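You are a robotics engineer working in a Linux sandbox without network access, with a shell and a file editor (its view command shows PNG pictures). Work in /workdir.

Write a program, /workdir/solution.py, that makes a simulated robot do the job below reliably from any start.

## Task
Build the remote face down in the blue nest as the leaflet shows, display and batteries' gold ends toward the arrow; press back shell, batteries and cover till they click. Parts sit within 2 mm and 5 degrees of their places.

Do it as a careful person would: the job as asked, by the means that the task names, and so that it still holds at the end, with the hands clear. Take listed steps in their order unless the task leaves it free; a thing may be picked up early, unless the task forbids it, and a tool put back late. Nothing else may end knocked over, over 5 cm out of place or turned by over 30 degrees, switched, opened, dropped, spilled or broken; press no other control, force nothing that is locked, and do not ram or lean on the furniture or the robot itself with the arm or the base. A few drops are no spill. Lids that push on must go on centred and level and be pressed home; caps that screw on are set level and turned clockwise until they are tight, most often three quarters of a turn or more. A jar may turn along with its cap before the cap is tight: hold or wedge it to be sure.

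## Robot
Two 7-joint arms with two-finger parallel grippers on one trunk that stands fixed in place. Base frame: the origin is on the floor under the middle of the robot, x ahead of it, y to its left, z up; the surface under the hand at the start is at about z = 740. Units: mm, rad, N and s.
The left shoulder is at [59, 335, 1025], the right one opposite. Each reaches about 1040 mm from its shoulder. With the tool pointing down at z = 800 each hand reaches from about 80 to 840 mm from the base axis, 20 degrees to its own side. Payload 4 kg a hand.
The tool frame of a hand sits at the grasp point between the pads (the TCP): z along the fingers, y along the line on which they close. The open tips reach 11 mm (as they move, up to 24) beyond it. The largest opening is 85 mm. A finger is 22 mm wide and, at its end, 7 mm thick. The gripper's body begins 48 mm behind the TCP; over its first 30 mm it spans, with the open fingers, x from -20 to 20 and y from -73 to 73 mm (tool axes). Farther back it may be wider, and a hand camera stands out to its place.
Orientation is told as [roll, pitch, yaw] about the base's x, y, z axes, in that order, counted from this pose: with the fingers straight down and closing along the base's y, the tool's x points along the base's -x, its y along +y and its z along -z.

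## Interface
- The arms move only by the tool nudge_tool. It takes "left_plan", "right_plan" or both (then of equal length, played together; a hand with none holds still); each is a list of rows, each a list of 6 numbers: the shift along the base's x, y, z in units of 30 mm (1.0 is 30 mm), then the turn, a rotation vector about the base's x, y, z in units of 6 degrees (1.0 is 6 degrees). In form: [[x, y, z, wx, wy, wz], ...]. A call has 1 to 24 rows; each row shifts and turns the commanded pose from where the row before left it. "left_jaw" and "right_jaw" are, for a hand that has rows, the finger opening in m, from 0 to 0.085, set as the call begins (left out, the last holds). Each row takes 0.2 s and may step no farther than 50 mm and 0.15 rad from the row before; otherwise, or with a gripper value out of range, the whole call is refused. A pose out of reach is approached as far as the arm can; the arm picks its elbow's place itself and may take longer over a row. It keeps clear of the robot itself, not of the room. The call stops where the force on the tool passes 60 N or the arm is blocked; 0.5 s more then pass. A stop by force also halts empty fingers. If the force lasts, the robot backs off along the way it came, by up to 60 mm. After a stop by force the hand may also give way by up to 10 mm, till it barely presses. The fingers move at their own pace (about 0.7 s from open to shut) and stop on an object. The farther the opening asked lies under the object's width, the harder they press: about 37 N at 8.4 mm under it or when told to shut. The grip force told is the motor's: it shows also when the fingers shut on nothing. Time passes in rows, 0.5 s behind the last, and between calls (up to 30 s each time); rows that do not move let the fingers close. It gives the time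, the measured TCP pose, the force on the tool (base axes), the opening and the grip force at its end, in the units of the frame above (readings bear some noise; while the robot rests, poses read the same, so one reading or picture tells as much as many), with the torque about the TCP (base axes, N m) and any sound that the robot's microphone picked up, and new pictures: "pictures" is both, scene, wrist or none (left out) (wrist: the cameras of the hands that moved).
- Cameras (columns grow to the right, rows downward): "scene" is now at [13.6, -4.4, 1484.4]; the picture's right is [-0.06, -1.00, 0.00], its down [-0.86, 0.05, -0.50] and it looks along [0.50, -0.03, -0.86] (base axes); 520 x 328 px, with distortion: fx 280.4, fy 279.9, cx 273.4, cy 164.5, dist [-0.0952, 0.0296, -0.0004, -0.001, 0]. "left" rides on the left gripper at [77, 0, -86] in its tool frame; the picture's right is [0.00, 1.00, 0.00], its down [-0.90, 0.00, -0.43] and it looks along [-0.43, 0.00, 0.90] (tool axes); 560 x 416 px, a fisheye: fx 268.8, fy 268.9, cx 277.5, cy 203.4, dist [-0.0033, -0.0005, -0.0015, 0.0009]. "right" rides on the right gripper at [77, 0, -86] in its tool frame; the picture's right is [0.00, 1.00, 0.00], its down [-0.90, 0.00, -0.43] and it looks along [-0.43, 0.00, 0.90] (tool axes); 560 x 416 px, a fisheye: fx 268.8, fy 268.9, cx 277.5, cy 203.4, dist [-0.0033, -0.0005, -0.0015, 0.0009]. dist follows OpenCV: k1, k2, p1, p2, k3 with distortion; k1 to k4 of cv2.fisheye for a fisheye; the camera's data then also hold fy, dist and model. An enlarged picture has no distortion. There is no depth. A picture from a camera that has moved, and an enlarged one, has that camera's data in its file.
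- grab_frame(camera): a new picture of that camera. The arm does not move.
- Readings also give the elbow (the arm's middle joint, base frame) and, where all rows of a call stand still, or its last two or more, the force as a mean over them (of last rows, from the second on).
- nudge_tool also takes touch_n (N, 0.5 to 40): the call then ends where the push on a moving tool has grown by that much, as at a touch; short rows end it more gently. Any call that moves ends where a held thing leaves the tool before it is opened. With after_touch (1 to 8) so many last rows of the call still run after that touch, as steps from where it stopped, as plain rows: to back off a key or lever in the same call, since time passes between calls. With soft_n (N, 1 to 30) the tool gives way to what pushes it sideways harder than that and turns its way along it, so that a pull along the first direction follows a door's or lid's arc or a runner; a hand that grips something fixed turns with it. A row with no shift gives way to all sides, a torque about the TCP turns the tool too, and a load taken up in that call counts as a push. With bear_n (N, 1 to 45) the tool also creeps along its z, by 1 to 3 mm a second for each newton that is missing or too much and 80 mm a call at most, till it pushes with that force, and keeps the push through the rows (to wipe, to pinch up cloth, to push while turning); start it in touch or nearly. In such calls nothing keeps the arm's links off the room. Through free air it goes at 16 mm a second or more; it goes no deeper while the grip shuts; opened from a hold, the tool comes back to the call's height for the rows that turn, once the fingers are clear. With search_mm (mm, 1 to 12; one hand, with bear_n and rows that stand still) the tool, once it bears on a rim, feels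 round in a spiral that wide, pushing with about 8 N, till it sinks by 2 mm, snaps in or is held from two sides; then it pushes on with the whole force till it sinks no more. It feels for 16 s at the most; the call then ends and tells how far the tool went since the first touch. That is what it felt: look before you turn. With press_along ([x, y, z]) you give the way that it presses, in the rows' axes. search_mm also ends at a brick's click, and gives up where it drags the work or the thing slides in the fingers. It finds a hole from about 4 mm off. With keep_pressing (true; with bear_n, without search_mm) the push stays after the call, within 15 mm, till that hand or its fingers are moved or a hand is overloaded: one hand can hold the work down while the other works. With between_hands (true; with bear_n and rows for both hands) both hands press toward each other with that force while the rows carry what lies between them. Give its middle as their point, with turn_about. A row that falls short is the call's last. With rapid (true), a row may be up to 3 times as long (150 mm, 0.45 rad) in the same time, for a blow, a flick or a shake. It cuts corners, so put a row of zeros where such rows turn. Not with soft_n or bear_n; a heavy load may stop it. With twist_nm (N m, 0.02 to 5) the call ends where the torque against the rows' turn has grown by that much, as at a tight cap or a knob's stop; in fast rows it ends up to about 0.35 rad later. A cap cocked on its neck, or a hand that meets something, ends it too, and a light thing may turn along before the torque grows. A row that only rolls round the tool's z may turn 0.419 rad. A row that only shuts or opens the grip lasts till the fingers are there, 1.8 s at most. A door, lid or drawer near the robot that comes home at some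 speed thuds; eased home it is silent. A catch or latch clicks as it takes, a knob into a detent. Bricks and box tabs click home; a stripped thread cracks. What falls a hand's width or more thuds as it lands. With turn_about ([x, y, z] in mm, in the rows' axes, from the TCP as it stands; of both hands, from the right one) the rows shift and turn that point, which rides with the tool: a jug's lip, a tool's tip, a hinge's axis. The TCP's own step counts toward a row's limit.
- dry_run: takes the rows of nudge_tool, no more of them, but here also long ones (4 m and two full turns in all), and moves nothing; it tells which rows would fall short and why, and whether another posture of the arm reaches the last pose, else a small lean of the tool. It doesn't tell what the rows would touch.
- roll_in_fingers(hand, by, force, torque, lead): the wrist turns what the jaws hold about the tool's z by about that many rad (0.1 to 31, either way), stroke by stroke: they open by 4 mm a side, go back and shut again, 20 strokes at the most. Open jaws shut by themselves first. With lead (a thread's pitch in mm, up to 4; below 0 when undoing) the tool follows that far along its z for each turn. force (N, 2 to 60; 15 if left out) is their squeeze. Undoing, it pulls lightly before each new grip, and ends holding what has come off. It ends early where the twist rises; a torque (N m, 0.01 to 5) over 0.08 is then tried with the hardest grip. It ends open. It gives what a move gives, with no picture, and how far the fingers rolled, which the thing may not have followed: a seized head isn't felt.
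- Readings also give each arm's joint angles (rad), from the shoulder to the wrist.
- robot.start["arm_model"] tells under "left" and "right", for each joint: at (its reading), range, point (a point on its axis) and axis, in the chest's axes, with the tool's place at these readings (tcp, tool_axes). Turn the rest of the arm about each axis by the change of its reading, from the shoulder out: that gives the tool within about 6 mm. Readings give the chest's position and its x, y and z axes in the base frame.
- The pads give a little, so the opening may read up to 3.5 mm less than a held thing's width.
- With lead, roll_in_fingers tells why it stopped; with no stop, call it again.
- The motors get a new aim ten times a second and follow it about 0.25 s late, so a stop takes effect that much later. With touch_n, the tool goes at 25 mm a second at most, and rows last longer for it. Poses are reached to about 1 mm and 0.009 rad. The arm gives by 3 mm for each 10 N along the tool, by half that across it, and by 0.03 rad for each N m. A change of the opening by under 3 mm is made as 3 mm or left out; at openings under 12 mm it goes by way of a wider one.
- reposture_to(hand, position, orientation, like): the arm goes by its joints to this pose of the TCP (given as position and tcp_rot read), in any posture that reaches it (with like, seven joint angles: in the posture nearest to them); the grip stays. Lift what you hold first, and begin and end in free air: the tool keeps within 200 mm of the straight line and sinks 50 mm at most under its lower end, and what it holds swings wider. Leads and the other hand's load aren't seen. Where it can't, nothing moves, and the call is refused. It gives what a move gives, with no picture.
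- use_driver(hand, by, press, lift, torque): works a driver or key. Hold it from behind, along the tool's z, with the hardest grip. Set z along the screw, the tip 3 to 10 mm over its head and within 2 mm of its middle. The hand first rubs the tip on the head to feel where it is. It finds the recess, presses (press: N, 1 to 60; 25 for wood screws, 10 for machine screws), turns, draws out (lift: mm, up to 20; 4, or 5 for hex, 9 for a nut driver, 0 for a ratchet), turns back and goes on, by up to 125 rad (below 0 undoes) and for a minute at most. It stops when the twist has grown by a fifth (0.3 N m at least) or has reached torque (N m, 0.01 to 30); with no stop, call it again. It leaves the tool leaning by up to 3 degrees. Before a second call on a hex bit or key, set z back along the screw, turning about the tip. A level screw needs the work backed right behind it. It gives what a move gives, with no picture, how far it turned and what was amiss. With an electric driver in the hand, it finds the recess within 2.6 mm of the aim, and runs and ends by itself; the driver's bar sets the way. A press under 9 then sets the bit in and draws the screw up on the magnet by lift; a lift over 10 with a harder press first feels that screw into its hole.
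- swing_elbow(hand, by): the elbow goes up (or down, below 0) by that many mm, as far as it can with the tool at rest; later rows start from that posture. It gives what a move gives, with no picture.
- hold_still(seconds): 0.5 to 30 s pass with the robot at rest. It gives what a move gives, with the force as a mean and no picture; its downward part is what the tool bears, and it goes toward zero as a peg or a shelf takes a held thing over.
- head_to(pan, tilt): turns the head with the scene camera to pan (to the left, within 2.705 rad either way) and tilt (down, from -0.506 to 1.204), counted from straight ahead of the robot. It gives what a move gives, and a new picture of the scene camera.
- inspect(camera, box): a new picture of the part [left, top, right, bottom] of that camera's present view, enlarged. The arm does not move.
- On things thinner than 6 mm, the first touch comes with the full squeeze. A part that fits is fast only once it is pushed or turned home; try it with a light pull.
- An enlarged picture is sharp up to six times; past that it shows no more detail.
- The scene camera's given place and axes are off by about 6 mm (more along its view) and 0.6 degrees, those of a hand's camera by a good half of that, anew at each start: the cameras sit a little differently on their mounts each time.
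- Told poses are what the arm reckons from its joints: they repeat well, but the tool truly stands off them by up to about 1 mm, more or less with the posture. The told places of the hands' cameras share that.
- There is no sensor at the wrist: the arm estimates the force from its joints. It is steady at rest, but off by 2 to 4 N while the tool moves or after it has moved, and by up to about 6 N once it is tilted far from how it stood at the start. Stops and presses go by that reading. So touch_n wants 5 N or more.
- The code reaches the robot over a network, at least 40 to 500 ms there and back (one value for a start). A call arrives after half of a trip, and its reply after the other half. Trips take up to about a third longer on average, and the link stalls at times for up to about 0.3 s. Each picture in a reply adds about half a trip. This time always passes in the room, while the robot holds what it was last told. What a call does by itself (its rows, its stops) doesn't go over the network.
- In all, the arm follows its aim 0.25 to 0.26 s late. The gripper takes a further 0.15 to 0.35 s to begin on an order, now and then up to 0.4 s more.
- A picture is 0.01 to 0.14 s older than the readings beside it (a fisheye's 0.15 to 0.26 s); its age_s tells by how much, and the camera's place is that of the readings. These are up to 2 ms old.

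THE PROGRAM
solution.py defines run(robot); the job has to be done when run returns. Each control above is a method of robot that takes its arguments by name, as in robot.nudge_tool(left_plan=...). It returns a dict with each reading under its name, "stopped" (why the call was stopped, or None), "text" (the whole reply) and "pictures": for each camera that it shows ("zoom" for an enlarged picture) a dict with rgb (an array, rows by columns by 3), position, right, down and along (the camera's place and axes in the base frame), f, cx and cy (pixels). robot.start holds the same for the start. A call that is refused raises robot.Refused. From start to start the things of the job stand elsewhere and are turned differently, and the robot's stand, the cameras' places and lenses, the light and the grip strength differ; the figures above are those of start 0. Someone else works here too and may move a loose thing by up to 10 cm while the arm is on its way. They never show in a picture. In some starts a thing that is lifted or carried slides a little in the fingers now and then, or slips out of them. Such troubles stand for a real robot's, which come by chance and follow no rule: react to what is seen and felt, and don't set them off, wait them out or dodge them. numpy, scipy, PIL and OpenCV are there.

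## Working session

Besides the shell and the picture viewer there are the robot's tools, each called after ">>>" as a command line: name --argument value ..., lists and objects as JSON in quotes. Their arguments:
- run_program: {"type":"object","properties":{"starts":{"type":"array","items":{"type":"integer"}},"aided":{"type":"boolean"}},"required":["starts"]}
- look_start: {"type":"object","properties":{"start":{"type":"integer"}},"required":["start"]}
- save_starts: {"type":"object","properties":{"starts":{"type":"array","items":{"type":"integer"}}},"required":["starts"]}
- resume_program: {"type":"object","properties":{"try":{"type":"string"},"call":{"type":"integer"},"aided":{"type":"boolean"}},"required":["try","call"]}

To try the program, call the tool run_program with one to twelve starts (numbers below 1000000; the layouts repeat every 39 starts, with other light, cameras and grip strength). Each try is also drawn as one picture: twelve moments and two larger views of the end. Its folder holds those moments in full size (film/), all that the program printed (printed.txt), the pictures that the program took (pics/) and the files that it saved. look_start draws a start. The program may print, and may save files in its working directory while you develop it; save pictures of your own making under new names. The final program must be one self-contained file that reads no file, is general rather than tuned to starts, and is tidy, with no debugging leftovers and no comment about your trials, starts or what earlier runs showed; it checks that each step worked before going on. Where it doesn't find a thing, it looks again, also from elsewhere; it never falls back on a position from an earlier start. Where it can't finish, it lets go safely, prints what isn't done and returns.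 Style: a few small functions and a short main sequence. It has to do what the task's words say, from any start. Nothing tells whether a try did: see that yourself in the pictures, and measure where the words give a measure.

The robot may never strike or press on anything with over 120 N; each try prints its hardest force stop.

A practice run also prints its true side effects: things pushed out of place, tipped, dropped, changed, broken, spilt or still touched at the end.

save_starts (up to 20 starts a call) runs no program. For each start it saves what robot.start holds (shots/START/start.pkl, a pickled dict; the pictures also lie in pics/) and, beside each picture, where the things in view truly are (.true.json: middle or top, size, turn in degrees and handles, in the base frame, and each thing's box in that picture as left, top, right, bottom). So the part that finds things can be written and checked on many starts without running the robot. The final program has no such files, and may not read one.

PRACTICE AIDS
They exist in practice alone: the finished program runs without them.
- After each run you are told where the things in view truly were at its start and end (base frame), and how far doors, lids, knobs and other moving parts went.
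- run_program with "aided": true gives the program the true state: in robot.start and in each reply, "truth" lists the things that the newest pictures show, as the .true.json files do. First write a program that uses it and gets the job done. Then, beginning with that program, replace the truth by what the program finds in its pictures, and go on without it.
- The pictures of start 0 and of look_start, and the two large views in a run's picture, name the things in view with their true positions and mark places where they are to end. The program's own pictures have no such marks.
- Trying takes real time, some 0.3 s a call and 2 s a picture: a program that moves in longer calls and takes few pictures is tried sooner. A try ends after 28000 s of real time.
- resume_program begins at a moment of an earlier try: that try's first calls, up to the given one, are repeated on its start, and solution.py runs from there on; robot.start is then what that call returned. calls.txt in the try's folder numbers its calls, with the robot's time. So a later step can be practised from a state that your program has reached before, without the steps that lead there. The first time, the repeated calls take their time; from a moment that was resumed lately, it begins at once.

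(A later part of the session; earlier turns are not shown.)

```bash
cd /workdir && sed -n 95,200p runs/059_start59/dbg.txt | cut -c1-190; cat runs/059_start59/calls.txt | head -5; ls runs/059_start59/film
```

```text
      fit follow_shell RIM [42, 43] q1.00 [ 0.1  0.1 -0.1 -0.2 -0.  -0. ] d [ 0.1 -0.2  0.  -0.   0.   0. ]
      fit check KEYPAD [42, 43] q0.88 [-12.9  -0.1  -0.7  -0.3  -0.2   1.4] d [ 0.  -0.1  0.2 -0.3 -0.2  1.4]
      fit drift NEST [42, 43] q0.92 [-0.2  0.4 -0.1 -0.2 -0.1 -0. ] d [-0.2  0.4 -0.1 -0.2 -0.1 -0. ]
      => keypad KEYPAD [-12.7  -0.6  -0.6  -0.2  -0.2   1.4] off [ 0.  -0.3  0.3 -0.1 -0.2  1.4]
locate infrared window 
      fit check WINDOW [44, 45] q0.85 [ -41.8 -160.4   -8.7   19.6   -2.8   -0.2] d [-0.7  0.1 -0.3  0.2 -0.7 -0.6]
      => infrared window WINDOW [ -41.8 -160.4   -8.7   19.6   -2.8   -0.2] 
pick infrared window ('left', array([ -0.6,   0. ,  31.1,   0. , -22. ,  -0. ]), 18, np.float64(1.9))
      fit pick WINDOW [46] q0.91 [ -40.2 -160.3   -8.6   19.5   -2.8   -0.2] d [ 1.5 -0.4  0.  -0.1  0.   0. ]
      mv l t310 [ -42.1 -161.1   21.    19.5  -24.7   -0.1] miss [ 0.1 -0.2 -0.8] F [-0.4, 1.2, 0.6] w 23.5 0.0   
      mv l t312 [ -42.1 -161.1   21.    19.5  -24.7   -0.1] miss  F [-0.5, 1.2, 0.7] w 18.0 18.3   
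insert  
      fit measure_grip WINDOW [47] q1.00 [72.9 -0.5 28.3  0.3 -0.2  0.2] d [ 0.1 -0.   0.1  0.   0.  -0. ]
      fit measure_grip WINDOW [47] q1.00 [72.5 -0.5 28.6 -0.1  0.2  0.2] d [-0.3  0.   0.4 -0.4  0.4  0. ]
      fit drift NEST [47] q0.98 [ 0.1  0.3 -0.3 -0.   0.   0. ] d [ 0.1  0.3 -0.3 -0.   0.   0. ]
      fit measure_grip WINDOW [48] q1.00 [72.3 -0.3 12.5 -0.1 -0.1  0.2] d [ 0.2 -0.   0.1 -0.1  0.   0. ]
      fit measure_grip WINDOW [48] q1.00 [71.9 -0.3 12.8 -0.8  0.3  0.2] d [-0.2  0.   0.4 -0.7  0.4  0. ]
      fit drift NEST [48] q0.91 [ 0.5  0.2 -0.  -0.   0.   0. ] d [ 0.5  0.2 -0.  -0.   0.   0. ]
      mv l t322 [ 72.2  -0.6  30.8  -0.3 -22.1   0.3] miss [ 0.  -0.4  1.3] F [-1.2, 0.8, 2.0] w 18.0 18.5   
      mv l t323 [ 72.   -0.5  30.8  -0.3 -22.    0.4] miss [-0.2 -0.3  0. ] F [-1.2, 0.6, 1.3] w 18.0 18.3   
      mv l t325 [ 72.1  -0.5  30.8  -0.3 -22.    0.4] miss  F [-1.8, 0.4, 0.6] w 23.3 0.1   
locate infrared window 
      fit drift NEST [49, 50] q0.92 [ 0.1  0.3  0.1 -0.1  0.  -0. ] d [ 0.1  0.3  0.1 -0.1  0.  -0. ]
      fit follow_shell RIM [49, 50] q0.95 [-0.3  0.2 -0.1 -0.2  0.1 -0. ] d [-0.6  0.2 -0.2 -0.   0.  -0. ]
      fit follow_shell RIM [49, 50] q0.94 [-0.3  0.2 -0.3 -0.2  0.1 -0. ] d [ 0.   0.  -2.2 -0.  -1.4  0. ]
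      fit follow_shell RIM [49, 50] q0.94 [-0.4  0.2 -0.4 -0.2  0.1 -0. ] d [-0.1  0.  -2.2 -0.   1.5 -0. ]
      fit check WINDOW [49, 50] q0.96 [71.6 -0.3  1.6 -0.7 -0.1  0. ] d [-1.4 -0.1 -0.4 -0.7 -0.1  0. ]
      fit drift NEST [49, 50] q0.92 [ 0.1  0.3  0.1 -0.1  0.  -0. ] d [ 0.1  0.3  0.1 -0.1  0.  -0. ]
      => infrared window WINDOW [71.6 -0.5  1.6 -0.6 -0.1  0. ] off [-0.3 -0.3 -0.4 -0.6 -0.1  0. ]
locate circuit board 
      fit check BOARD [51, 52] q0.90 [-43.6 315.9  -1.5 139.1   6.6   7.4] d [-0.2 -0.3 -0.1  0.   0.1 -0.1]
      => circuit board BOARD [-43.6 315.9  -1.5 139.1   6.6   7.4] 
      fit drift NEST [53, 54] q0.95 [-0.1  0.2  0.1 -0.2  0.   0. ] d [-0.1  0.2  0.1 -0.2  0.   0. ]
      fit follow_shell RIM [53, 54] q0.96 [-0.4  0.1 -0.1 -0.2  0.   0. ] d [-0.   0.  -0.2  0.  -0.  -0. ]
      fit follow_shell RIM [53, 54] q0.95 [-0.5  0.1 -0.2 -0.2 -0.1 -0.6] d [ 0.  -0.  -2.1 -0.  -1.6 -0.6]
      fit follow_shell RIM [53, 54] q0.95 [-0.5  0.1 -0.2 -0.2 -0.1 -0.5] d [-0.1 -0.  -2.1 -0.   1.4 -0.6]
      fit check DISPLAY [53, 54] q0.93 [45.4 -0.1 -0.2 -0.6 -1.7  0.9] d [ 0.4 -0.1 -1.1 -0.3 -1.4  0.9]
      fit drift NEST [53, 54] q0.95 [-0.1  0.2  0.1 -0.2  0.   0. ] d [-0.1  0.2  0.1 -0.2  0.   0. ]
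      fit drift NEST [55, 56] q0.82 [-0.1  0.2 -0.1 -0.1  0.  -0. ] d [-0.1  0.2 -0.1 -0.1  0.  -0. ]
      fit follow_shell RIM [55, 56] q0.91 [-0.5  0.1 -0.3 -0.2  0.  -0. ] d [-0.  -0.  -0.2 -0.1 -0.  -0. ]
      fit follow_shell RIM [55, 56] q0.90 [-0.5  0.1 -0.5 -0.2 -0.1 -0. ] d [-0.   0.  -2.2 -0.  -1.6 -0. ]
      fit follow_shell RIM [55, 56] q0.89 [-0.6  0.1 -0.5 -0.2 -0.2 -0. ] d [-0.2  0.  -2.2 -0.   1.3 -0. ]
      fit check KEYPAD [55, 56] q0.75 [-13.5  -0.2  -0.9  -0.2  -1.1   0.9] d [-0.8  0.4 -0.3 -0.  -0.9 -0.5]
      fit drift NEST [55, 56] q0.82 [-0.1  0.2 -0.1 -0.1  0.  -0. ] d [-0.1  0.2 -0.1 -0.1  0.  -0. ]
      fit drift NEST [57, 58] q0.89 [-0.1  0.4 -0.3 -0.2 -0.1 -0. ] d [-0.1  0.4 -0.3 -0.2 -0.1 -0. ]
      fit follow_shell RIM [57, 58] q0.96 [-0.6  0.2 -0.3 -0.2 -0.1 -0. ] d [-0.1 -0.1 -0.   0.1  0.  -0. ]
      fit check WINDOW [57, 58] q0.82 [71.2 -0.2  2.2 -0.8 -0.1 -0.1] d [-0.4  0.3  0.2 -0.2  0.  -0.1]
      fit drift NEST [57, 58] q0.89 [-0.1  0.4 -0.3 -0.2 -0.1 -0. ] d [-0.1  0.4 -0.3 -0.2 -0.1 -0. ]
pick circuit board ('left', array([  5.6,  -0.9,  30.1, 140. ,  12. ,   0. ]), 8, np.float64(0.1))
      fit pick BOARD [59] q0.96 [-44.2 315.5  -1.4 139.    6.6   7.4] d [ 0.2  0.8 -0.  -0.1  0.  -0. ]
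      mv l t370 [-47.8 324.7  26.6 -81.4   2.3  -1.3] miss [ 0.1 -0.2 -0.2] F [0.3, 1.3, 2.3] w 13.7 0.1   
      mv l t372 [-47.9 324.7  26.5 -81.4   2.3  -1.3] miss  F [0.2, 1.4, 2.1] w 7.9 32.0   
insert  
      fit measure_grip BOARD [60] q0.85 [-0.9  0.2 31.3  0.3  0.1 -0.3] d [ 0.3  0.4  0.   0.3  0.3 -0.1]
      fit measure_grip BOARD [60] q0.83 [-0.8  0.1 31.7  0.4  0.6 -0.7] d [ 0.3  0.3  0.5  0.4  0.8 -0.6]
      fit drift NEST [60] q0.97 [-0.1  0.5  0.1 -0.1 -0.  -0. ] d [-0.1  0.5  0.1 -0.1 -0.  -0. ]
      fit measure_grip BOARD [61] q0.86 [-1.6  0.6 16.3 -0.1  0.3 -0.3] d [-0.2  0.3 -0.   0.1  0.2  0. ]
      fit measure_grip BOARD [61] q0.73 [-0.3  0.4 17.3 -0.1  0.1 -1.8] d [ 1.1  0.1  1.   0.1  0.  -1.5]
      fit drift NEST [61] q0.97 [ 0.1  0.5  0.1 -0.1 -0.  -0. ] d [ 0.1  0.5  0.1 -0.1 -0.  -0. ]
      mv l t384 [  4.3  -1.3  33.9 139.7  12.4  -0.5] miss [0.4 0.  2.7] F [-1.3, 2.2, 4.8] w 7.9 31.6   
      mv l t386 [  4.   -1.8  31.7 139.7  12.4  -0.5] miss  F [-1.3, 2.0, 3.3] w 12.5 0.1   
locate circuit board 
      fit drift NEST [62, 63] q0.86 [-0.1  0.4 -0.4 -0.2 -0.1  0. ] d [-0.1  0.4 -0.4 -0.2 -0.1  0. ]
      fit follow_shell RIM [62, 63] q0.97 [-0.5  0.3 -0.4 -0.2 -0.   0. ] d [ 0.1  0.  -0.   0.   0.  -0. ]
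      fit check BOARD [62, 63] q0.99 [-1.5  0.6  4.3 -0.2  0.  -0.1] d [-0.1  0.3 -0.8 -0.1  0.  -0.1]
      fit drift NEST [62, 63] q0.86 [-0.1  0.4 -0.4 -0.2 -0.1  0. ] d [-0.1  0.4 -0.4 -0.2 -0.1  0. ]
      => circuit board BOARD [-1.3  0.1  4.7 -0.   0.1 -0.1] off [ 0.   0.3 -0.3 -0.   0.1 -0.1]
locate back shell 
      fit check BACK [64, 65] q0.87 [-120.2  -75.3   -9.8  161.7    1.3    2. ] d [-0.3 -0.4  0.1 -0.3 -0.4  0.2]
      => back shell BACK [-120.2  -75.3   -9.8  161.7    1.3    2. ] 
      fit drift NEST [66, 67] q0.92 [-0.2  0.5  0.3 -0.1 -0.  -0. ] d [-0.2  0.5  0.3 -0.1 -0.  -0. ]
      fit follow_shell RIM [66, 67] q0.91 [-0.5  0.2  0.3 -0.1 -0.  -0. ] d [ 0.1 -0.1  0.   0.  -0.  -0. ]
      fit follow_shell RIM [66, 67] q0.91 [-0.4  0.1  0.1 -0.1 -0.1 -2.6] d [ 0.1 -0.1 -2.2  0.  -1.6 -2.5]
      fit follow_shell RIM [66, 67] q0.92 [-0.5  0.1  0.1 -0.1 -0.2 -2.6] d [-0.  -0.1 -2.2  0.   1.4 -2.5]
      fit check WINDOW [66, 67] q0.86 [71.5 -0.1  2.2 -0.5 -0.6 -0.3] d [ 0.2  0.3 -0.1  0.1 -0.6 -0.2]
      fit drift NEST [66, 67] q0.92 [-0.2  0.5  0.3 -0.1 -0.  -0. ] d [-0.2  0.5  0.3 -0.1 -0.  -0. ]
      fit drift NEST [68, 69] q0.95 [-0.1  0.2  0.  -0.2 -0.1 -0. ] d [-0.1  0.2  0.  -0.2 -0.1 -0. ]
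      fit follow_shell RIM [68, 69] q0.90 [-0.4 -0.1  0.1 -0.1 -0.1 -0. ] d [-0.  -0.   0.1  0.  -0.  -0. ]
      fit follow_shell RIM [68, 69] q0.93 [-0.4 -0.2 -0.3 -0.1 -0.1 -1.7] d [ 0.1 -0.1 -2.4  0.  -1.5 -1.7]
      fit follow_shell RIM [68, 69] q0.93 [-0.4 -0.2 -0.3 -0.1 -0.1 -1.7] d [-0.1 -0.1 -2.4  0.   1.4 -1.7]
      fit check BOARD [68, 69] q0.99 [-1.3  0.1  4.2 -0.1 -0.1 -0.3] d [ 0.  -0.1 -0.8 -0.1 -0.1 -0.2]
      fit drift NEST [68, 69] q0.95 [-0.1  0.2  0.  -0.2 -0.1 -0. ] d [-0.1  0.2  0.  -0.2 -0.1 -0. ]
pick back shell ('left', array([-6.,  0., 24.,  0.,  0., -0.]), 50.6, np.float64(0.2))
      fit pick BACK [70] q0.94 [-120.5  -75.2   -9.8  161.7    1.2    2. ] d [ 0.3 -0.   0.1 -0.  -0.   0. ]
      mv l t416 [-114.5  -75.9   13.   161.4    1.1    1.8] miss [ 0.5  0.2 -0.6] F [-1.1, 2.3, 0.9] w 56.4 0.1   
      mv l t418 [-114.4  -75.9   13.5  161.4    1.1    1.8] miss  F [-1.3, 2.3, 0.8] w 50.4 18.2   
insert  
      fit measure_grip BACK [71] q0.93 [-1.1 -0.8 32.3 -0.2  0.8 -0. ] d [-0.8 -0.4  0.1 -0.3  0.6 -0. ]
      fit measure_grip BACK [71] q0.93 [-1.2 -0.9 32.4 -0.2  0.8 -0.2] d [-0.8 -0.5  0.1 -0.3  0.6 -0.2]
      fit drift NEST [71] q0.61 [-0.4 -0.2 -0.2 -0.1  0.  -0. ] d [-0.4 -0.2 -0.2 -0.1  0.  -0. ]
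      fit measure_grip BACK [72] q0.92 [-1.3 -0.5 17.5 -0.2  0.3 -0.1] d [-0.2 -0.2  0.1  0.   0.1 -0. ]
      fit measure_grip BACK [72] q0.92 [-1.3 -0.5 17.6 -0.2  0.3 -0.3] d [-0.2 -0.3  0.1 -0.   0.  -0.2]
      fit drift NEST [72] q0.45 [-0.  -0.2 -0.  -0.1  0.  -0. ] d [-0.  -0.2 -0.  -0.1  0.  -0. ]
      mv l t431 [-5.6  0.3 28.3  0.3 -1.1 -0.3] miss [0.5 0.1 1.8] F [-0.6, 2.1, 3.7] w 50.4 18.5   
      mv l t433 [-6.5  0.3 26.5  0.3 -1.1 -0.3] miss  F [-0.3, 1.3, 0.6] w 55.9 0.0   
locate back shell 
      fit check BACK [73, 74] q0.90 [-0.1  0.5  5.8  0.4  0.4  0.6] d [ 0.2  1.1 -0.8  0.4  0.4  0.6]
      fit drift NEST [73, 74] q0.90 [-0.2  0.1  0.2 -0.1  0.   0. ] d [-0.2  0.1  0.2 -0.1  0.   0. ]
      => back shell BACK [0.  0.4 5.6 0.5 0.4 0.6] off [0.3 0.8 1.  0.5 0.4 0.6]
press back shell 
      mv l t453 [  2.6  -0.2  46.8   0.1 -12.3  -0.2] miss [ 1.  -0.4 37.1] F [-2.4, 2.6, 2.7] w 0.0 21.8 stopped in row 19 (left hand): the force on the tool changed by as much as was asked
locate back shell 
      fit check BACK [75, 76] q0.81 [-0.4  0.4  3.5  0.1  0.3 -0.1] d [-0.4  0.  -1.1 -0.4 -0.1 -0.7]
      fit drift NEST [75, 76] q0.69 [-0.1  0.4 -0.7 -0.1 -0.   0. ] d [-0.1  0.4 -0.7 -0.1 -0.   0. ]
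      => back shell BACK [-0.3  0.1  4.2  0.3  0.3 -0.1] off [ 0.   0.4 -0.4  0.2  0.3 -0.1]
locate first battery 
1 1.5 s reposture_to
2 3.1 s reposture_to
3 4.3 s head_to
4 4.4 s inspect
5 6.7 s nudge_tool
00_0s.png
01_22s.png
02_48s.png
03_86s.png
04_131s.png
05_175s.png
06_221s.png
07_283s.png
08_359s.png
09_475s.png
10_592s.png
11_695s.png
```

View /workdir/runs/059_start59/film.png

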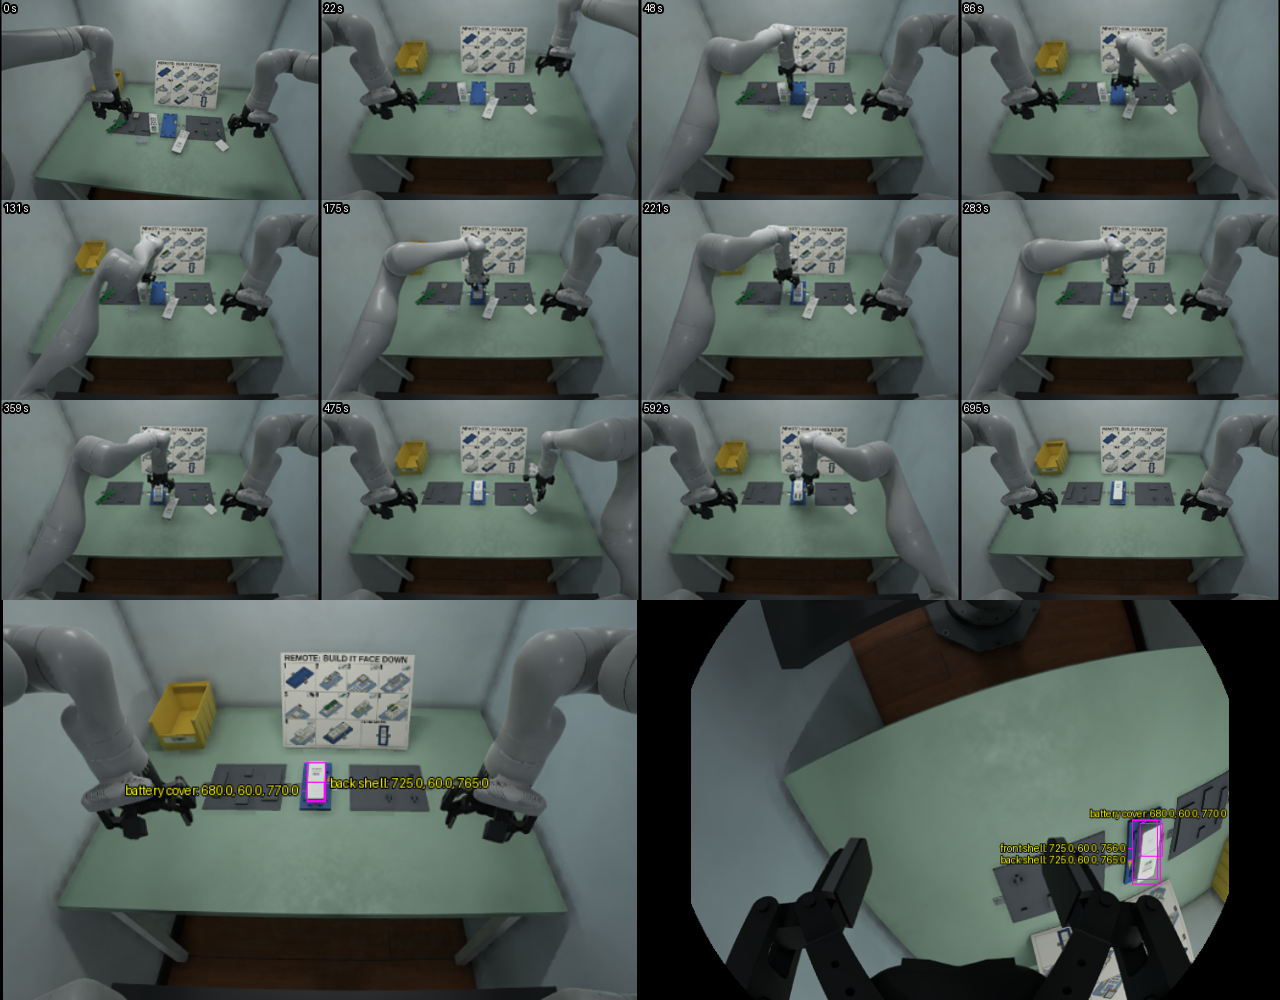

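```bash
cd /workdir && grep -n "^nest" runs/059_start59/dbg.txt | cut -c1-200; sed -n 200,300p runs/059_start59/dbg.txt | cut -c1-170 | grep -v "fit drift"; cat truth.py
```

```text
6:nest [725.03  60.08 752.    -0.11   0.     0.  ] leaflet [171.6 -93.  -10.5   0.1   0.    0. ] [array([-0.13,  5.28, -2.69,  0.44, -0.1 , -0.03]), array([-0.72, -0.33,  3.17,  0.03,  0.44, -0.21])]
locate first battery 
      fit check BATTERY [77, 78] q0.95 [ -47.1 -291.3    4.8    0.1    0.2    0.6] d [ 0.5 -0.4  0.1 -0.2  1.2  0.1]
      => first battery BATTERY [ -47.1 -291.3    4.8    0.1    0.2    0.6] 
pick first battery ('right', array([-17.1,  -0. ,  22.6,   0. , -12. ,  -0. ]), 10.5, np.float64(0.7))
      fit pick BATTERY [79] q0.95 [ -46.6 -291.     4.8    0.3    0.2    0.6] d [ 0.6  0.2  0.   0.2 -0.   0. ]
      mv r t487 [ -63.7 -291.2   26.4    0.1  -12.     0.9] miss [-0.   0.1 -0.4] F [-0.7, -1.7, 1.1] w 16.3 0.1   
      mv r t489 [ -63.8 -291.2   26.4    0.2  -12.1    0.6] miss  F [-0.6, -1.3, 1.2] w 10.1 26.8   
insert  
      fit measure_grip BATTERY [80] q0.67 [-46.   12.   45.   -0.3  -0.    0.1] d [ 0.6 -0.2  0.  -0.4  0.   0. ]
      fit measure_grip BATTERY [80] q0.70 [-46.   12.1  45.   -0.7  -0.1   0.1] d [ 0.6 -0.1  0.  -0.9 -0.  -0. ]
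      fit measure_grip BATTERY [81] q0.68 [-46.2  11.3  29.6   0.4  -0.    0.1] d [-0.4  0.  -0.   0.2  0.  -0. ]
      fit measure_grip BATTERY [81] q0.76 [-46.6  11.3  29.8   4.2  -0.4   0.1] d [-0.8  0.   0.2  3.9 -0.4 -0. ]
      mv r t498 [-62.7  12.1  41.3   0.8 -12.5  -0.2] miss [0.5 0.5 3.9] F [-1.4, -1.6, 6.3] w 10.1 26.7   
      mv r t500 [-62.6  11.8  42.3   0.8 -12.4  -0.3] miss  F [0.7, -1.4, 2.2] w 15.1 0.0   
      mv r t502 [-63.1  11.9  52.5   0.8 -12.4  -0.3] miss [-0.5  0.1 -4.8] F [0.4, -2.6, 1.0] w 15.1 0.1   
locate first battery 
      fit follow_shell BACK [82, 83] q0.88 [ 0.3  0.1  4.4  0.2 -0.   0. ] d [ 0.3  0.2 -0.  -0.2  0.   0. ]
      fit follow_shell BACK [82, 83] q0.84 [0.3 0.2 4.3 0.3 0.2 0.3] d [ 0.1  0.  -2.   0.  -1.3  0.2]
      fit follow_shell BACK [82, 83] q0.84 [0.3 0.2 4.3 0.3 0.2 0.3] d [-0.   0.  -2.   0.   1.7  0.2]
      fit check BATTERY [82, 83] q0.68 [-46.   11.7  19.5   1.6   3.3   0.3] d [-0.3  0.2  0.7  1.3  3.2  0.3]
      fit check BATTERY [82, 83] q0.69 [-46.1  11.7  19.4   1.5   3.6   0.2] d [-0.   0.   0.   0.   0.3  0.1]
      fit check BATTERY [82, 83] q0.67 [-46.   11.7  19.4   1.6   3.4  -0.3] d [ 4.2 -1.3 12.  -9.7  2.   0.3]
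      => first battery BATTERY [-46.3  12.   19.6   1.4   3.6   0.2] off [-0.3 -0.2  5.6  1.3  3.6  0.2]
press first battery 
      mv r t523 [ -43.6   12.8   44.7 -179.7   12.2   -0.3] miss [ 1.   0.8 32.5] F [-4.3, -1.5, 5.1] w 0.0 21.7 stopped in row 21 (right hand): the force on the tool cha
      mv r t525 [-45.4  11.3  63.4 179.9  11.7   0.2] miss [-0.9 -0.7 -1.8] F [-2.2, -1.0, 0.1] w 0.0 26.1   
locate first battery 
      fit follow_shell BACK [84, 85] q0.86 [ 0.4  0.5  4.4  0.3  0.  -0. ] d [ 0.1  0.2 -0.1  0.   0.   0. ]
      fit follow_shell BACK [84, 85] q0.86 [0.5 0.5 4.4 0.4 0.2 0.5] d [ 0.1  0.1 -2.   0.1 -1.3  0.5]
      fit follow_shell BACK [84, 85] q0.86 [0.5 0.5 4.4 0.3 0.2 0.5] d [-0.   0.1 -2.   0.1  1.7  0.5]
      fit check BATTERY [84, 85] q0.78 [-45.9  12.6  14.1   1.8   2.9   0. ] d [ 0.4  0.5 -0.5  0.4 -0.7 -0.2]
      => first battery BATTERY [-46.2  12.7  14.2   1.6   2.9   0.1] off [-0.3  0.3  0.2  1.5  2.9  0.1]
locate second battery 
      fit check BATTERY [86, 87] q0.99 [ -47.6 -216.1    4.9    0.1    0.5    0.2] d [ 0.3 -0.3 -0.3  0.   2.1  0. ]
      => second battery BATTERY [ -47.6 -216.1    4.9    0.1    0.5    0.2] 
pick second battery ('right', array([ 13.4,  -0. ,  22.6,   0. , -12. ,   0. ]), 10.5, np.float64(0.6))
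      fit pick BATTERY [88] q0.96 [ -46.9 -216.2    4.9    0.1    0.5    0.2] d [ 0.7 -0.2  0.  -0.  -0.   0. ]
      mv r t551 [ -33.2 -216.6   26.2    0.5  -11.6    0.2] miss [ 0.1 -0.4 -0.5] F [-0.5, -1.2, 0.5] w 16.1 0.2   
      mv r t553 [ -33.2 -216.3   26.5    0.5  -11.6    0.2] miss  F [-0.4, -0.9, 0.0] w 10.1 27.2   
insert  
      fit measure_grip BATTERY [89] q0.87 [-45.7 -11.3  44.1   0.1  -0.   -0.1] d [-0.3 -0.1  0.   0.2 -0.1 -0. ]
      fit measure_grip BATTERY [89] q0.82 [-45.3 -10.9  43.7   1.3  -0.6  -0.1] d [ 0.   0.3 -0.4  1.3 -0.7 -0. ]
      fit measure_grip BATTERY [90] q0.76 [-46.6 -12.6  29.8  -0.2  -0.1  -0.1] d [ 0.2 -0.   0.  -0.3 -0.   0. ]
      fit measure_grip BATTERY [90] q0.75 [-46.2 -11.9  29.3   1.3  -0.5  -0.1] d [ 0.7  0.6 -0.4  1.2 -0.4 -0. ]
      mv r t561 [-32.3 -11.2  41.1   0.8 -11.9   0. ] miss [0.7 0.5 3.6] F [-0.1, 1.1, 4.6] w 10.1 26.9   
      mv r t563 [-32.4 -10.3  41.1   0.9 -12.1   0.3] miss  F [1.2, 2.6, 4.5] w 15.1 0.1   
locate second battery 
      fit follow_shell BACK [91, 92] q0.89 [-0.6 -0.4  4.6  0.3 -0.1  0. ] d [-0.7 -0.9  0.   0.1  0.   0. ]
      fit follow_shell BACK [91, 92] q0.87 [-0.5 -0.3  4.6  0.4  0.1  0.6] d [ 0.1  0.1 -2.   0.  -1.3  0.6]
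      fit follow_shell BACK [91, 92] q0.87 [-0.5 -0.3  4.6  0.4  0.   0.7] d [-0.   0.1 -2.   0.   1.6  0.6]
      fit check BATTERY [91, 92] q0.78 [-46.7 -11.8  19.3   2.7  -0.8   0. ] d [-0.   0.2  0.4  2.5 -0.9  0. ]
      => second battery BATTERY [-46.6 -11.8  19.4   2.6  -0.7   0. ] off [-0.2  0.9  5.4  2.4 -0.7  0. ]
press second battery 
      mv r t585 [ -44.2  -11.6   44.3 -179.7   12.2   -0.4] miss [ 1.1  0.2 32.2] F [-0.9, -2.6, 4.2] w 0.0 21.9 stopped in row 21 (right hand): the force on the tool cha
      mv r t586 [ -46.7  -12.5   63.5 -180.    12.     0.7] miss [-1.4 -0.7 -1.6] F [0.4, -0.8, 1.4] w 0.0 21.5   
locate second battery 
      fit follow_shell BACK [93, 94] q0.91 [-0.1 -0.4  4.5  0.6  0.   0. ] d [ 0.4  0.1 -0.1  0.2  0.   0. ]
      fit follow_shell BACK [93, 94] q0.91 [-0.1 -0.2  4.5  0.7  0.2  1.2] d [ 0.1  0.2 -2.   0.  -1.3  1.2]
      fit follow_shell BACK [93, 94] q0.91 [-0.1 -0.2  4.5  0.7  0.2  1.2] d [-0.   0.2 -2.   0.   1.7  1.2]
      fit check BATTERY [93, 94] q0.70 [-46.  -12.5  14.5   0.8  -0.4   0. ] d [ 0.6 -0.8  0.  -1.8  0.3 -0.1]
      fit check BATTERY [93, 94] q0.70 [-46.  -12.5  14.6   0.9  -0.5  -0. ] d [ 0.   0.   0.3  0.2 -0.1  0. ]
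      => second battery BATTERY [-46.1 -12.2  14.5   0.6  -0.4   0. ] off [-0.   0.4  0.5  0.2 -0.4  0. ]
locate battery cover 
      fit check COVER [95, 96] q1.00 [-124.8 -299.4   -9.9   37.6   -2.7   -1.2] d [ 0.  -0.  -1.5 -0.2  1.  -6. ]
      => battery cover COVER [-124.8 -299.4   -9.9   37.6   -2.7   -1.2] 
      fit follow_shell BACK [97, 98] q0.84 [-0.4  0.1  4.   0.3 -0.   0. ] d [-0.2  0.2 -0.1  0.   0.  -0. ]
      fit follow_shell BACK [97, 98] q0.84 [-0.4  0.2  3.8  0.3  0.4  0.1] d [ 0.1  0.  -2.2  0.  -1.1  0.1]
      fit follow_shell BACK [97, 98] q0.84 [-0.4  0.2  3.8  0.3  0.3  0.1] d [-0.   0.  -2.2  0.   1.9  0.1]
      fit check BATTERY [97, 98] q0.77 [-46.8  12.3  13.4   0.7   0.7  -0.2] d [-0.5 -0.4 -0.7 -0.9 -2.3 -0.2]
      fit follow_shell BACK [99, 100] q0.87 [-0.4  0.2  4.6  0.3 -0.  -0. ] d [ 0.1 -0.  -0.   0.   0.  -0. ]
      fit follow_shell BACK [99, 100] q0.86 [-0.4  0.2  4.6  0.3  0.4  0. ] d [ 0.1  0.  -2.  -0.  -1.1  0.1]
      fit follow_shell BACK [99, 100] q0.86 [-0.4  0.2  4.6  0.3  0.3 -0. ] d [ 0.   0.  -2.  -0.   1.9  0. ]
      fit check BATTERY [99, 100] q0.73 [-45.9 -11.7  15.7   0.2  -0.1   0. ] d [ 0.2  0.5  1.2 -0.4  0.3  0. ]
pick battery cover ('right', array([ -2.1,   0. ,  22.8, 180. , -12. ,   0. ]), 50.1, np.float64(0.2))
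      fit pick COVER [101] q0.99 [-124.6 -299.7   -9.8   37.6   -2.7   -1.2] d [-0.1 -0.3  0.1  0.   0.  -0. ]
      mv r t642 [-127.  -301.4   12.1 -142.9   -9.1    1.3] miss [ 0.4 -0.2 -0.1] F [-0.9, -2.4, 2.3] w 56.4 0.0   
      mv r t644 [-127.5 -301.4   12.  -142.4   -9.5    1. ] miss  F [-0.6, -2.3, 2.5] w 50.9 17.9   
insert  
      fit measure_grip COVER [102] q0.66 [-44.6  -0.2  43.1 179.8   2.1  -0.2] d [-1.   0.1  0.2 -0.3  2.2 -0. ]
      fit measure_grip COVER [102] q0.70 [-44.7  -0.3  45.6 179.7   6.9   0. ] d [-0.9  0.3  2.7 -0.5  7.   0.2]
      fit measure_grip COVER [103] q0.62 [ -46.9   -0.9   28.  -179.7   -1.    -0. ] d [ 0.5 -0.4  0.1 -0.2 -1.   0. ]
      fit measure_grip COVER [103] q0.70 [ -46.2   -0.7   31.7 -179.3    9.1   -0.6] d [-0.2 -0.6  3.8  0.2  9.1 -0.5]
      mv r t656 [-43.   -0.4  38.2   1.  -11.3  -0.1] miss [0.8 0.4 2.8] F [-0.2, -1.3, 3.3] w 50.9 18.5   
import json,glob,sys
def truth(s):
    out={}
    for c in ['scene','left','right']:
        try: d=json.load(open(f'shots/{s}/pics/000_{c}.true.json'))
        except: continue
        for t in d['things']:
            out[(t['name'],tuple(t['centre']))]=t
    return sorted(out.values(),key=lambda t:t['name'])
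if __name__=='__main__':
  for s in map(int,sys.argv[1:]):
    print('start',s)
    for t in truth(s):
        print('  ',t['name'].ljust(16),t['centre'],t['size'],t['yaw'],t['tilt'],t['foot_top_z'],{k:v for k,v in t.items() if k not in('name','centre','size','yaw','tilt','foot_top_z','box')} or '')
```

```bash
cd /workdir && for w in 110 120 130; do echo $w $(cat src/[1-5]_*.py | awk -v w=$w 'length>w' | wc -l); done; cat build.sh; cat dev/sum.sh; cat dev/ed.py; python -c "import black" ; python -c "import autopep8"; python -c "import yapf"; python --version; grep -c "^def \|^    def " src/[1-5]_*.py
```

```text
110 114
120 51
130 16
#!/bin/sh
# build.sh [debug]
cd /workdir && cat src/[1-5]_*.py > solution.py
[ "$1" = debug ] && cat src/9_debug.py >> solution.py
python -m py_compile solution.py && wc -l solution.py
#!/bin/sh
# sum.sh RUNPREFIX : setbacks and unusual steps per start
for d in /workdir/runs/$1_start*; do
  echo "== ${d##*/}: $(grep -E '^(The remote|Not in|Traceback)' $d/dbg.txt | cut -c1-50) | $(tail -n1 $d/dbg.txt | cut -d' ' -f1-6) | minq $(grep -oE 'fit (pick|measure_grip) [A-Z_]+ \[[0-9]+\] q[0-9.]+' $d/dbg.txt | awk '{print $5, $2, $3}' | sort | head -1)"
  grep -E "^ *(Setback|Giving|set_aside|coax|stand_up|untangle|survey|press|pick)" $d/dbg.txt | sed -E "s/^ +//; s/\('(l|r)[a-z]+'.*, \(?(np.float64\()?(-?[0-9.]+)\)*$/\1\3/; s/stopped in row [0-9]+ \((left|right) hand\): /!/; s/; the commanded.*//; s/the (left|right) arm did not get through: /\1 /; s/^pick ([a-z]+).* ([lr][-0-9.]+)$/\1:\2/; s/^(press|set_aside|coax|stand_up|untangle) ([a-z]+).*/\1(\2)/; s/Setback: (.*)/<\1>/; s/ +$//" | tail -n +2 | tr '\n' ' ' | cut -c1-${2:-700}; echo
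done
def sub(path, pairs):
    path='/workdir/src/'+path
    s=open(path).read()
    for a,b in pairs:
        assert s.count(a)==1,(path,a,s.count(a))
        s=s.replace(a,b)
    open(path,'w').write(s)
Python 3.13.15
src/1_shapes.py:24
src/2_vision.py:24
src/3_arm.py:16
src/4_bench.py:32
src/5_task.py:49Traceback (most recent call last):
  File "<string>", line 1, in <module>
    import black
ModuleNotFoundError: No module named 'black'
Traceback (most recent call last):
  File "<string>", line 1, in <module>
    import autopep8
ModuleNotFoundError: No module named 'autopep8'
Traceback (most recent call last):
  File "<string>", line 1, in <module>
    import yapf
ModuleNotFoundError: No module named 'yapf'
```

```bash
cd /workdir && for r in runs/0{37,38,39,40,41,52,57,58,59}_start*; do [ -f $r/dbg.txt ] && { n=$(grep -c "^Setback" $r/dbg.txt); [ $n -gt 0 ] && echo "$r: $(grep '^Setback' $r/dbg.txt | cut -c10-90 | sort | uniq -c | tr '\n' ';' | cut -c1-260)"; }; done
```

```text
runs/037_start25:      11 it found no way there; nothing moved;      1 the left arm did not get through: stopped in row 24 (left hand): the held thing l;      3 the right arm did not get through: None;
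runs/037_start3:       1 the left arm did not get through: stopped in row 3 (left hand): the held thing le;
runs/037_start5:       1 the front shell has left the nest;      3 the grip on the display missed;
runs/037_start9:       1 the keypad has moved;     13 the keypad was not found;
runs/038_start5:       1 the infrared window did not go into its slot;      1 the right arm did not get through: stopped in row 3 (right hand): the held thing ;
runs/038_start9:       1 the grip on the display missed;
runs/039_start13:       1 the battery cover has moved;
runs/040_start24:       1 the grip on the keypad missed;
runs/040_start27:       2 the grip on the battery cover missed;
runs/040_start28:       1 the left arm did not get through: stopped in row 8 (left hand): the held thing le;
runs/041_start26:       1 the left arm did not get through: stopped in row 3 (left hand): the held thing le;
runs/041_start27:       1 the front shell has moved;
runs/041_start38:      14 there is no way to move the keypad aside;
runs/052_start0:       3 the grip on the display missed;      1 the left arm did not get through: stopped in row 6 (left hand): the held thing le;
runs/052_start11:       1 the left arm did not get through: stopped in row 4 (left hand): the held thing le;
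runs/052_start16:       2 the grip on the front shell missed;
runs/052_start23:       4 the display cannot be set in as it is held;      3 the right arm did not get through: stopped in row 2 (right hand): the held thing ;      1 the right arm did not get through: stopped in row 4 (right hand): the held thing ;      1 the right arm did not
runs/052_start7:       2 the grip on the display missed;      1 the right arm did not get through: stopped in row 1 (right hand): the held thing ;      1 the right arm did not get through: stopped in row 2 (right hand): the held thing ;      1 the right arm did not get through
runs/052_start8:       1 the back shell has moved;      1 the left arm did not get through: stopped in row 5 (left hand): the held thing le;
runs/057_start110:       1 the grip on the front shell missed;      1 the left arm did not get through: stopped in row 12 (left hand): the held thing l;      1 the left arm did not get through: stopped in row 5 (left hand): the held thing le;
runs/057_start78:       1 the grip on the front shell missed;      1 the left arm did not get through: stopped in row 4 (left hand): the held thing le;
runs/057_start85:       9 the display was not found;
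runs/057_start86:      12 there is no way to move the infrared window aside;
runs/057_start92:       1 the keypad has moved;      1 the left arm did not get through: stopped in row 7 (left hand): the held thing le;
runs/057_start94:       1 the circuit board has moved;
runs/058_start117:       1 the battery cover cannot be set in as it is held;      6 the front shell has moved;      1 the right arm did not get through: stopped in row 13 (right hand): the held thing;      1 the right arm did not get through: stopped in row 9 (right hand): the h
runs/058_start74:       1 the battery cover cannot be set in as it is held;
runs/058_start89:       1 the grip on the battery cover missed;      1 the right arm did not get through: stopped in row 1 (right hand): the held thing ;
```

```bash
cd /workdir && awk 'length>120 {print FILENAME":"FNR": "$0}' src/[1-5]_*.py
```

```text
src/1_shapes.py:144:         found += line(((half - 0.27) * side, -8 * side), ((half - 0.27) * side, 8 * side), 0.27, height - 0.27, RED, 1.5)
src/1_shapes.py:145:         found += line(((half - 1) * side, 9 * side), ((1 - half) * side, 9 * side), bevel, height - bevel, RED, half / 8)
src/1_shapes.py:202:     (76.55, 25.3, 4.6), front_edges(), {'white': spots((-70, -62, -54, 22, 70), (-17, 0, 17), 2) + spots((35, 55), (-20, 20), 2)},
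src/1_shapes.py:204:     both_sides((-76.5, 76.5, 0, 25.3, 2), (-76.5, 76.5, 23.6, 25.3, 4.6), (-76.5, -74.8, 0, 25.3, 4.6), (69, 76.5, 0, 25.3, 4.6),
src/1_shapes.py:212:     across(42.5, (0, -10, 10, -20, 20)) + [grip for y in (0, -10, 10) for grip in across(67, [0], y, (90, -90))], (0.7, 2.3))
src/1_shapes.py:225:     (76.5, 25.3, 16.8), back_edges(), {'white': spots((-3, 6, 55, 68), (-16, 0, 16), 16.8) + spots((-72, -55, -40, -18), [0], 10.6)},
src/1_shapes.py:226:     across(50.6, (6, -6, 18, -18, 30, -30)), (3, 6.5), [(-76.5, 76.5, -25.3, 25.3, 10.6), (-12.8, 76.5, -25.3, 25.3, 16.8)], hollow=4)
src/1_shapes.py:232:     {'white': spots((-25, -8, 8, 25), (-19, 0, 19), 6.2), 'other': spots((-38, 38), (-15, 0, 15), 3) + spots((-20, 0, 20), (-32, 32), 3)},
src/1_shapes.py:233:     across(50.1, (0, -10, 10, -18, 18)) + [grip for y in (0, -12, 12) for grip in across(62.6, [0], y, (90, -90))], (0.5, 2.3),
src/1_shapes.py:241:     COVER: replace(COVER, edges=rect(-31.3, 31.3, -25.05, 25.05, 5.6, 5.6, LIGHT, 6, 2), colours={}, bob=1, sway=1, least=0.42)}
src/2_vision.py:45:                 clear &= (share > 1) | (z < -tip(self.opening) - 1) | (gap > np.where(z > 15, min(8, self.opening / 8), 0.7)) & (z < 42)
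src/2_vision.py:104:     return best[1] + 1 + np.clip((before - after) / np.minimum(before - 2 * here + after, -1e-6) / 2, -0.5, 0.5), here * (merit[best] > 0)
src/2_vision.py:147:         step = -np.linalg.solve((slopes.T * trust) @ slopes + np.diag(doubt ** -2.0), (slopes.T * trust) @ now + x / doubt ** 2)
src/2_vision.py:179:         return np.concatenate([misses(view, nest @ pose(x[6], x[7], 0, x[8]), matched) for view, matched in zip(views, matches)])
src/2_vision.py:182:         x = solve(errors, np.concatenate([matched[3] for matched in matches]), x, (4, 4, 4, 0.5, 0.5, 0.5, 20, 20, 9), reach)
src/2_vision.py:193:         shares = [colour_share(sample(view.tints, view.pixels(points)[None])[0], colour)[view.shows(points)] for view in views]
src/2_vision.py:267:         T, agreement = max((fit(near, shape, guess, (4, 3, 2, 1.2, 0.7), (5, 5, 4, 8, shape.sway, shape.sway)) for guess in guesses), key=lambda f: f[1])
src/3_arm.py:7: BULK = np.array(spots((-20, 20), (-73, 0, 73), 48) + spots((-100, -55), (-28, 28), 68) + spots((-100, -55), (-28, 28), 105)
src/3_arm.py:20:     """Points on the ends of the fingers as they shut from an opening to a width; first one finger's, then the other's."""
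src/3_arm.py:75:         return self.shoulder + along * axis + np.sqrt(421 ** 2 - along ** 2) * (np.cos(swing) * up + np.sin(swing) * out)
src/3_arm.py:93:         for x, y, z, yaw in ((400, 270, 1020, 0.17), (430, 150, 1100, 1.6), (450, 300, 1150, 3.0), (330, 330, 1100, 0.5)):
src/3_arm.py:95:                 self.read(self.robot.reposture_to(hand=self.name, position=[x, y * self.side, z], orientation=[0, 0, yaw * self.side],
src/3_arm.py:107:             rows += [[*(b[:3, 3] - a[:3, 3]) / 30, *Rotation.from_matrix(b[:3, :3] @ a[:3, :3].T).as_rotvec(degrees=True) / 6]
src/3_arm.py:136:         middle = np.array([self.lens['cx'], self.lens['cy']]) + self.lens['f'] * np.arctan2(aside, z) * np.array([x, y]) / aside
src/4_bench.py:65:         return max([sunk(points, self.nest, FIXTURES)] + [sunk(points, other.pose, other.shape.boxes) for other in near])
src/4_bench.py:79:         if not arm.reaches(T) or norm(bulk[:, :2] - other, axis=1).min() < 150 or sunk(bulk, self.nest, FIXTURES, 5) > -8:
src/4_bench.py:90:         out = np.array([min(x, self.nest[0, 3] - 40), np.clip(y, self.nest[1, 3] - 330, self.nest[1, 3] + 330)]) - arm.shoulder[:2]
src/4_bench.py:104:         grazing = self.leaflet is not None and max(self.intrusion(pose(*way)) for way in np.linspace(start, end, 20)) > -10
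src/4_bench.py:119:         eye, ends = (carried(inv(bench.leaflet), p) @ [[1, 0, 0], [0, 1, 0], [-LEAFLET_SLOPE, 0, 1]] for p in (eye, points))
src/4_bench.py:154:     feet = [bench.nest @ pose(x, y, -12, yaw) for x, y, yaw in product(range(80, 230, 7), range(-192, 193, 12), range(-21, 22, 3))]
src/4_bench.py:161:         white = sum(sample(colour_share(view.tints, 'white'), view.pixels(points)) * mask for view, mask in zip(views, shown))
src/4_bench.py:178:     """Two views of a point from side by side: by the arm that has it easiest, but not as the part was last looked at."""
src/4_bench.py:218:     return part.shape is not DISPLAY and any(not other.done or astray and sunk(T[None, :3, 3], other.pose, other.shape.boxes) > 4
src/4_bench.py:242:     views = close_views(bench, part, (bench.nest if at_nest else guess)[:3, 3], 230 if at_nest else 2 * max(part.shape.size) + 70)
src/5_task.py:32:             cost = (8 * (rise / np.ptp(part.shape.hold)) ** 2 + norm(grip[:2]) / 40 + 2 * (lean / 30) ** 2 + 3 * (roll / 8) ** 2
src/5_task.py:41:     falls = [max(0, bench.clash(finger, part)) for finger in np.split(carried(hand, fingertips(grasp.width, grasp.width + 5)), 2)]
src/5_task.py:42:     return bench.strain(grasp.arm, hand) + max(falls) / 2 + 6 * max(0, max(falls) - drop) + 10 * max(0, np.ptp(falls) - 0.8)
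src/5_task.py:86:     """Lowers the held part onto the goal and lets go. If the fingers land first, they are eased off before they open."""
src/5_task.py:122:     slid, better = fit([view], shape, guess, (8, 5, 3, 2, 1.2, 0.7, 0.5), (6, 2, min(4, max(shape.size) / 15), 8, 6 * sway, 2 * sway))
src/5_task.py:149:     poses = [pose(bench.nest[0, 3] + x, y, TABLE, yaw) for x in range(-305, -120, 35) for y in range(-315, 316, 35) for yaw in yaws]
src/5_task.py:155:     ways = [(grasp.cost + setting_cost(bench, part, grasp, goal, drop) + worth(goal), grasp, goal) for grasp in options for goal in goals]
src/5_task.py:167:         cost, grasp, goal = best_way(bench, part, options, sorted(goals or free_spots(bench, part, room), key=worth)[:60], 6, worth)
src/5_task.py:253: # A thin part (the host) can be caught between the display's glass and its frame. It yields only slowly, to a steady push.
src/5_task.py:263:         return [bench.nest @ pose(-94.6, y, -11, -90 * side) @ pose(-caught[0, 3], -side * (width + 13)) for y in (GAP, -GAP)]
src/5_task.py:277:         return carried(goal, [*host.shape.underside, *spots(caught[0, 3] + np.arange(-24, 25, 6), side * np.arange(-60, 151, 5), 0)])
src/5_task.py:283:         return [other for other in bench.others(host, display) if not other.done and covers(other.shape, other.pose, goal)]
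src/5_task.py:306:         if all(abs(sunk(carried(hand, fingertips(opening, opening)), np.eye(4), host.shape.boxes, rim)) < 0.5 for rim in (0.5, -0.5)):
src/5_task.py:330:     ways = [(arm, *hold) for hold in list(footholds(bench, host, caught))[:2] for arm in bench.arms if bench.strain(arm, hold[0]) < np.inf]
src/5_task.py:391:                  and (on_nest(bench, other) or lies_on(other, part) or tangled(other, part) or tangled(part, other))), None)
src/5_task.py:409:     return np.hypot(x, y) < 2.2 and z < part.proud + 2.5 and abs(yaw) < 4 + 2 * part.shape.rolls and np.hypot(pitch, roll) < 12
src/5_task.py:428:     """Presses a part on the nest home or sets it in anew. If that will not do, takes it off, to see what is under it."""
```

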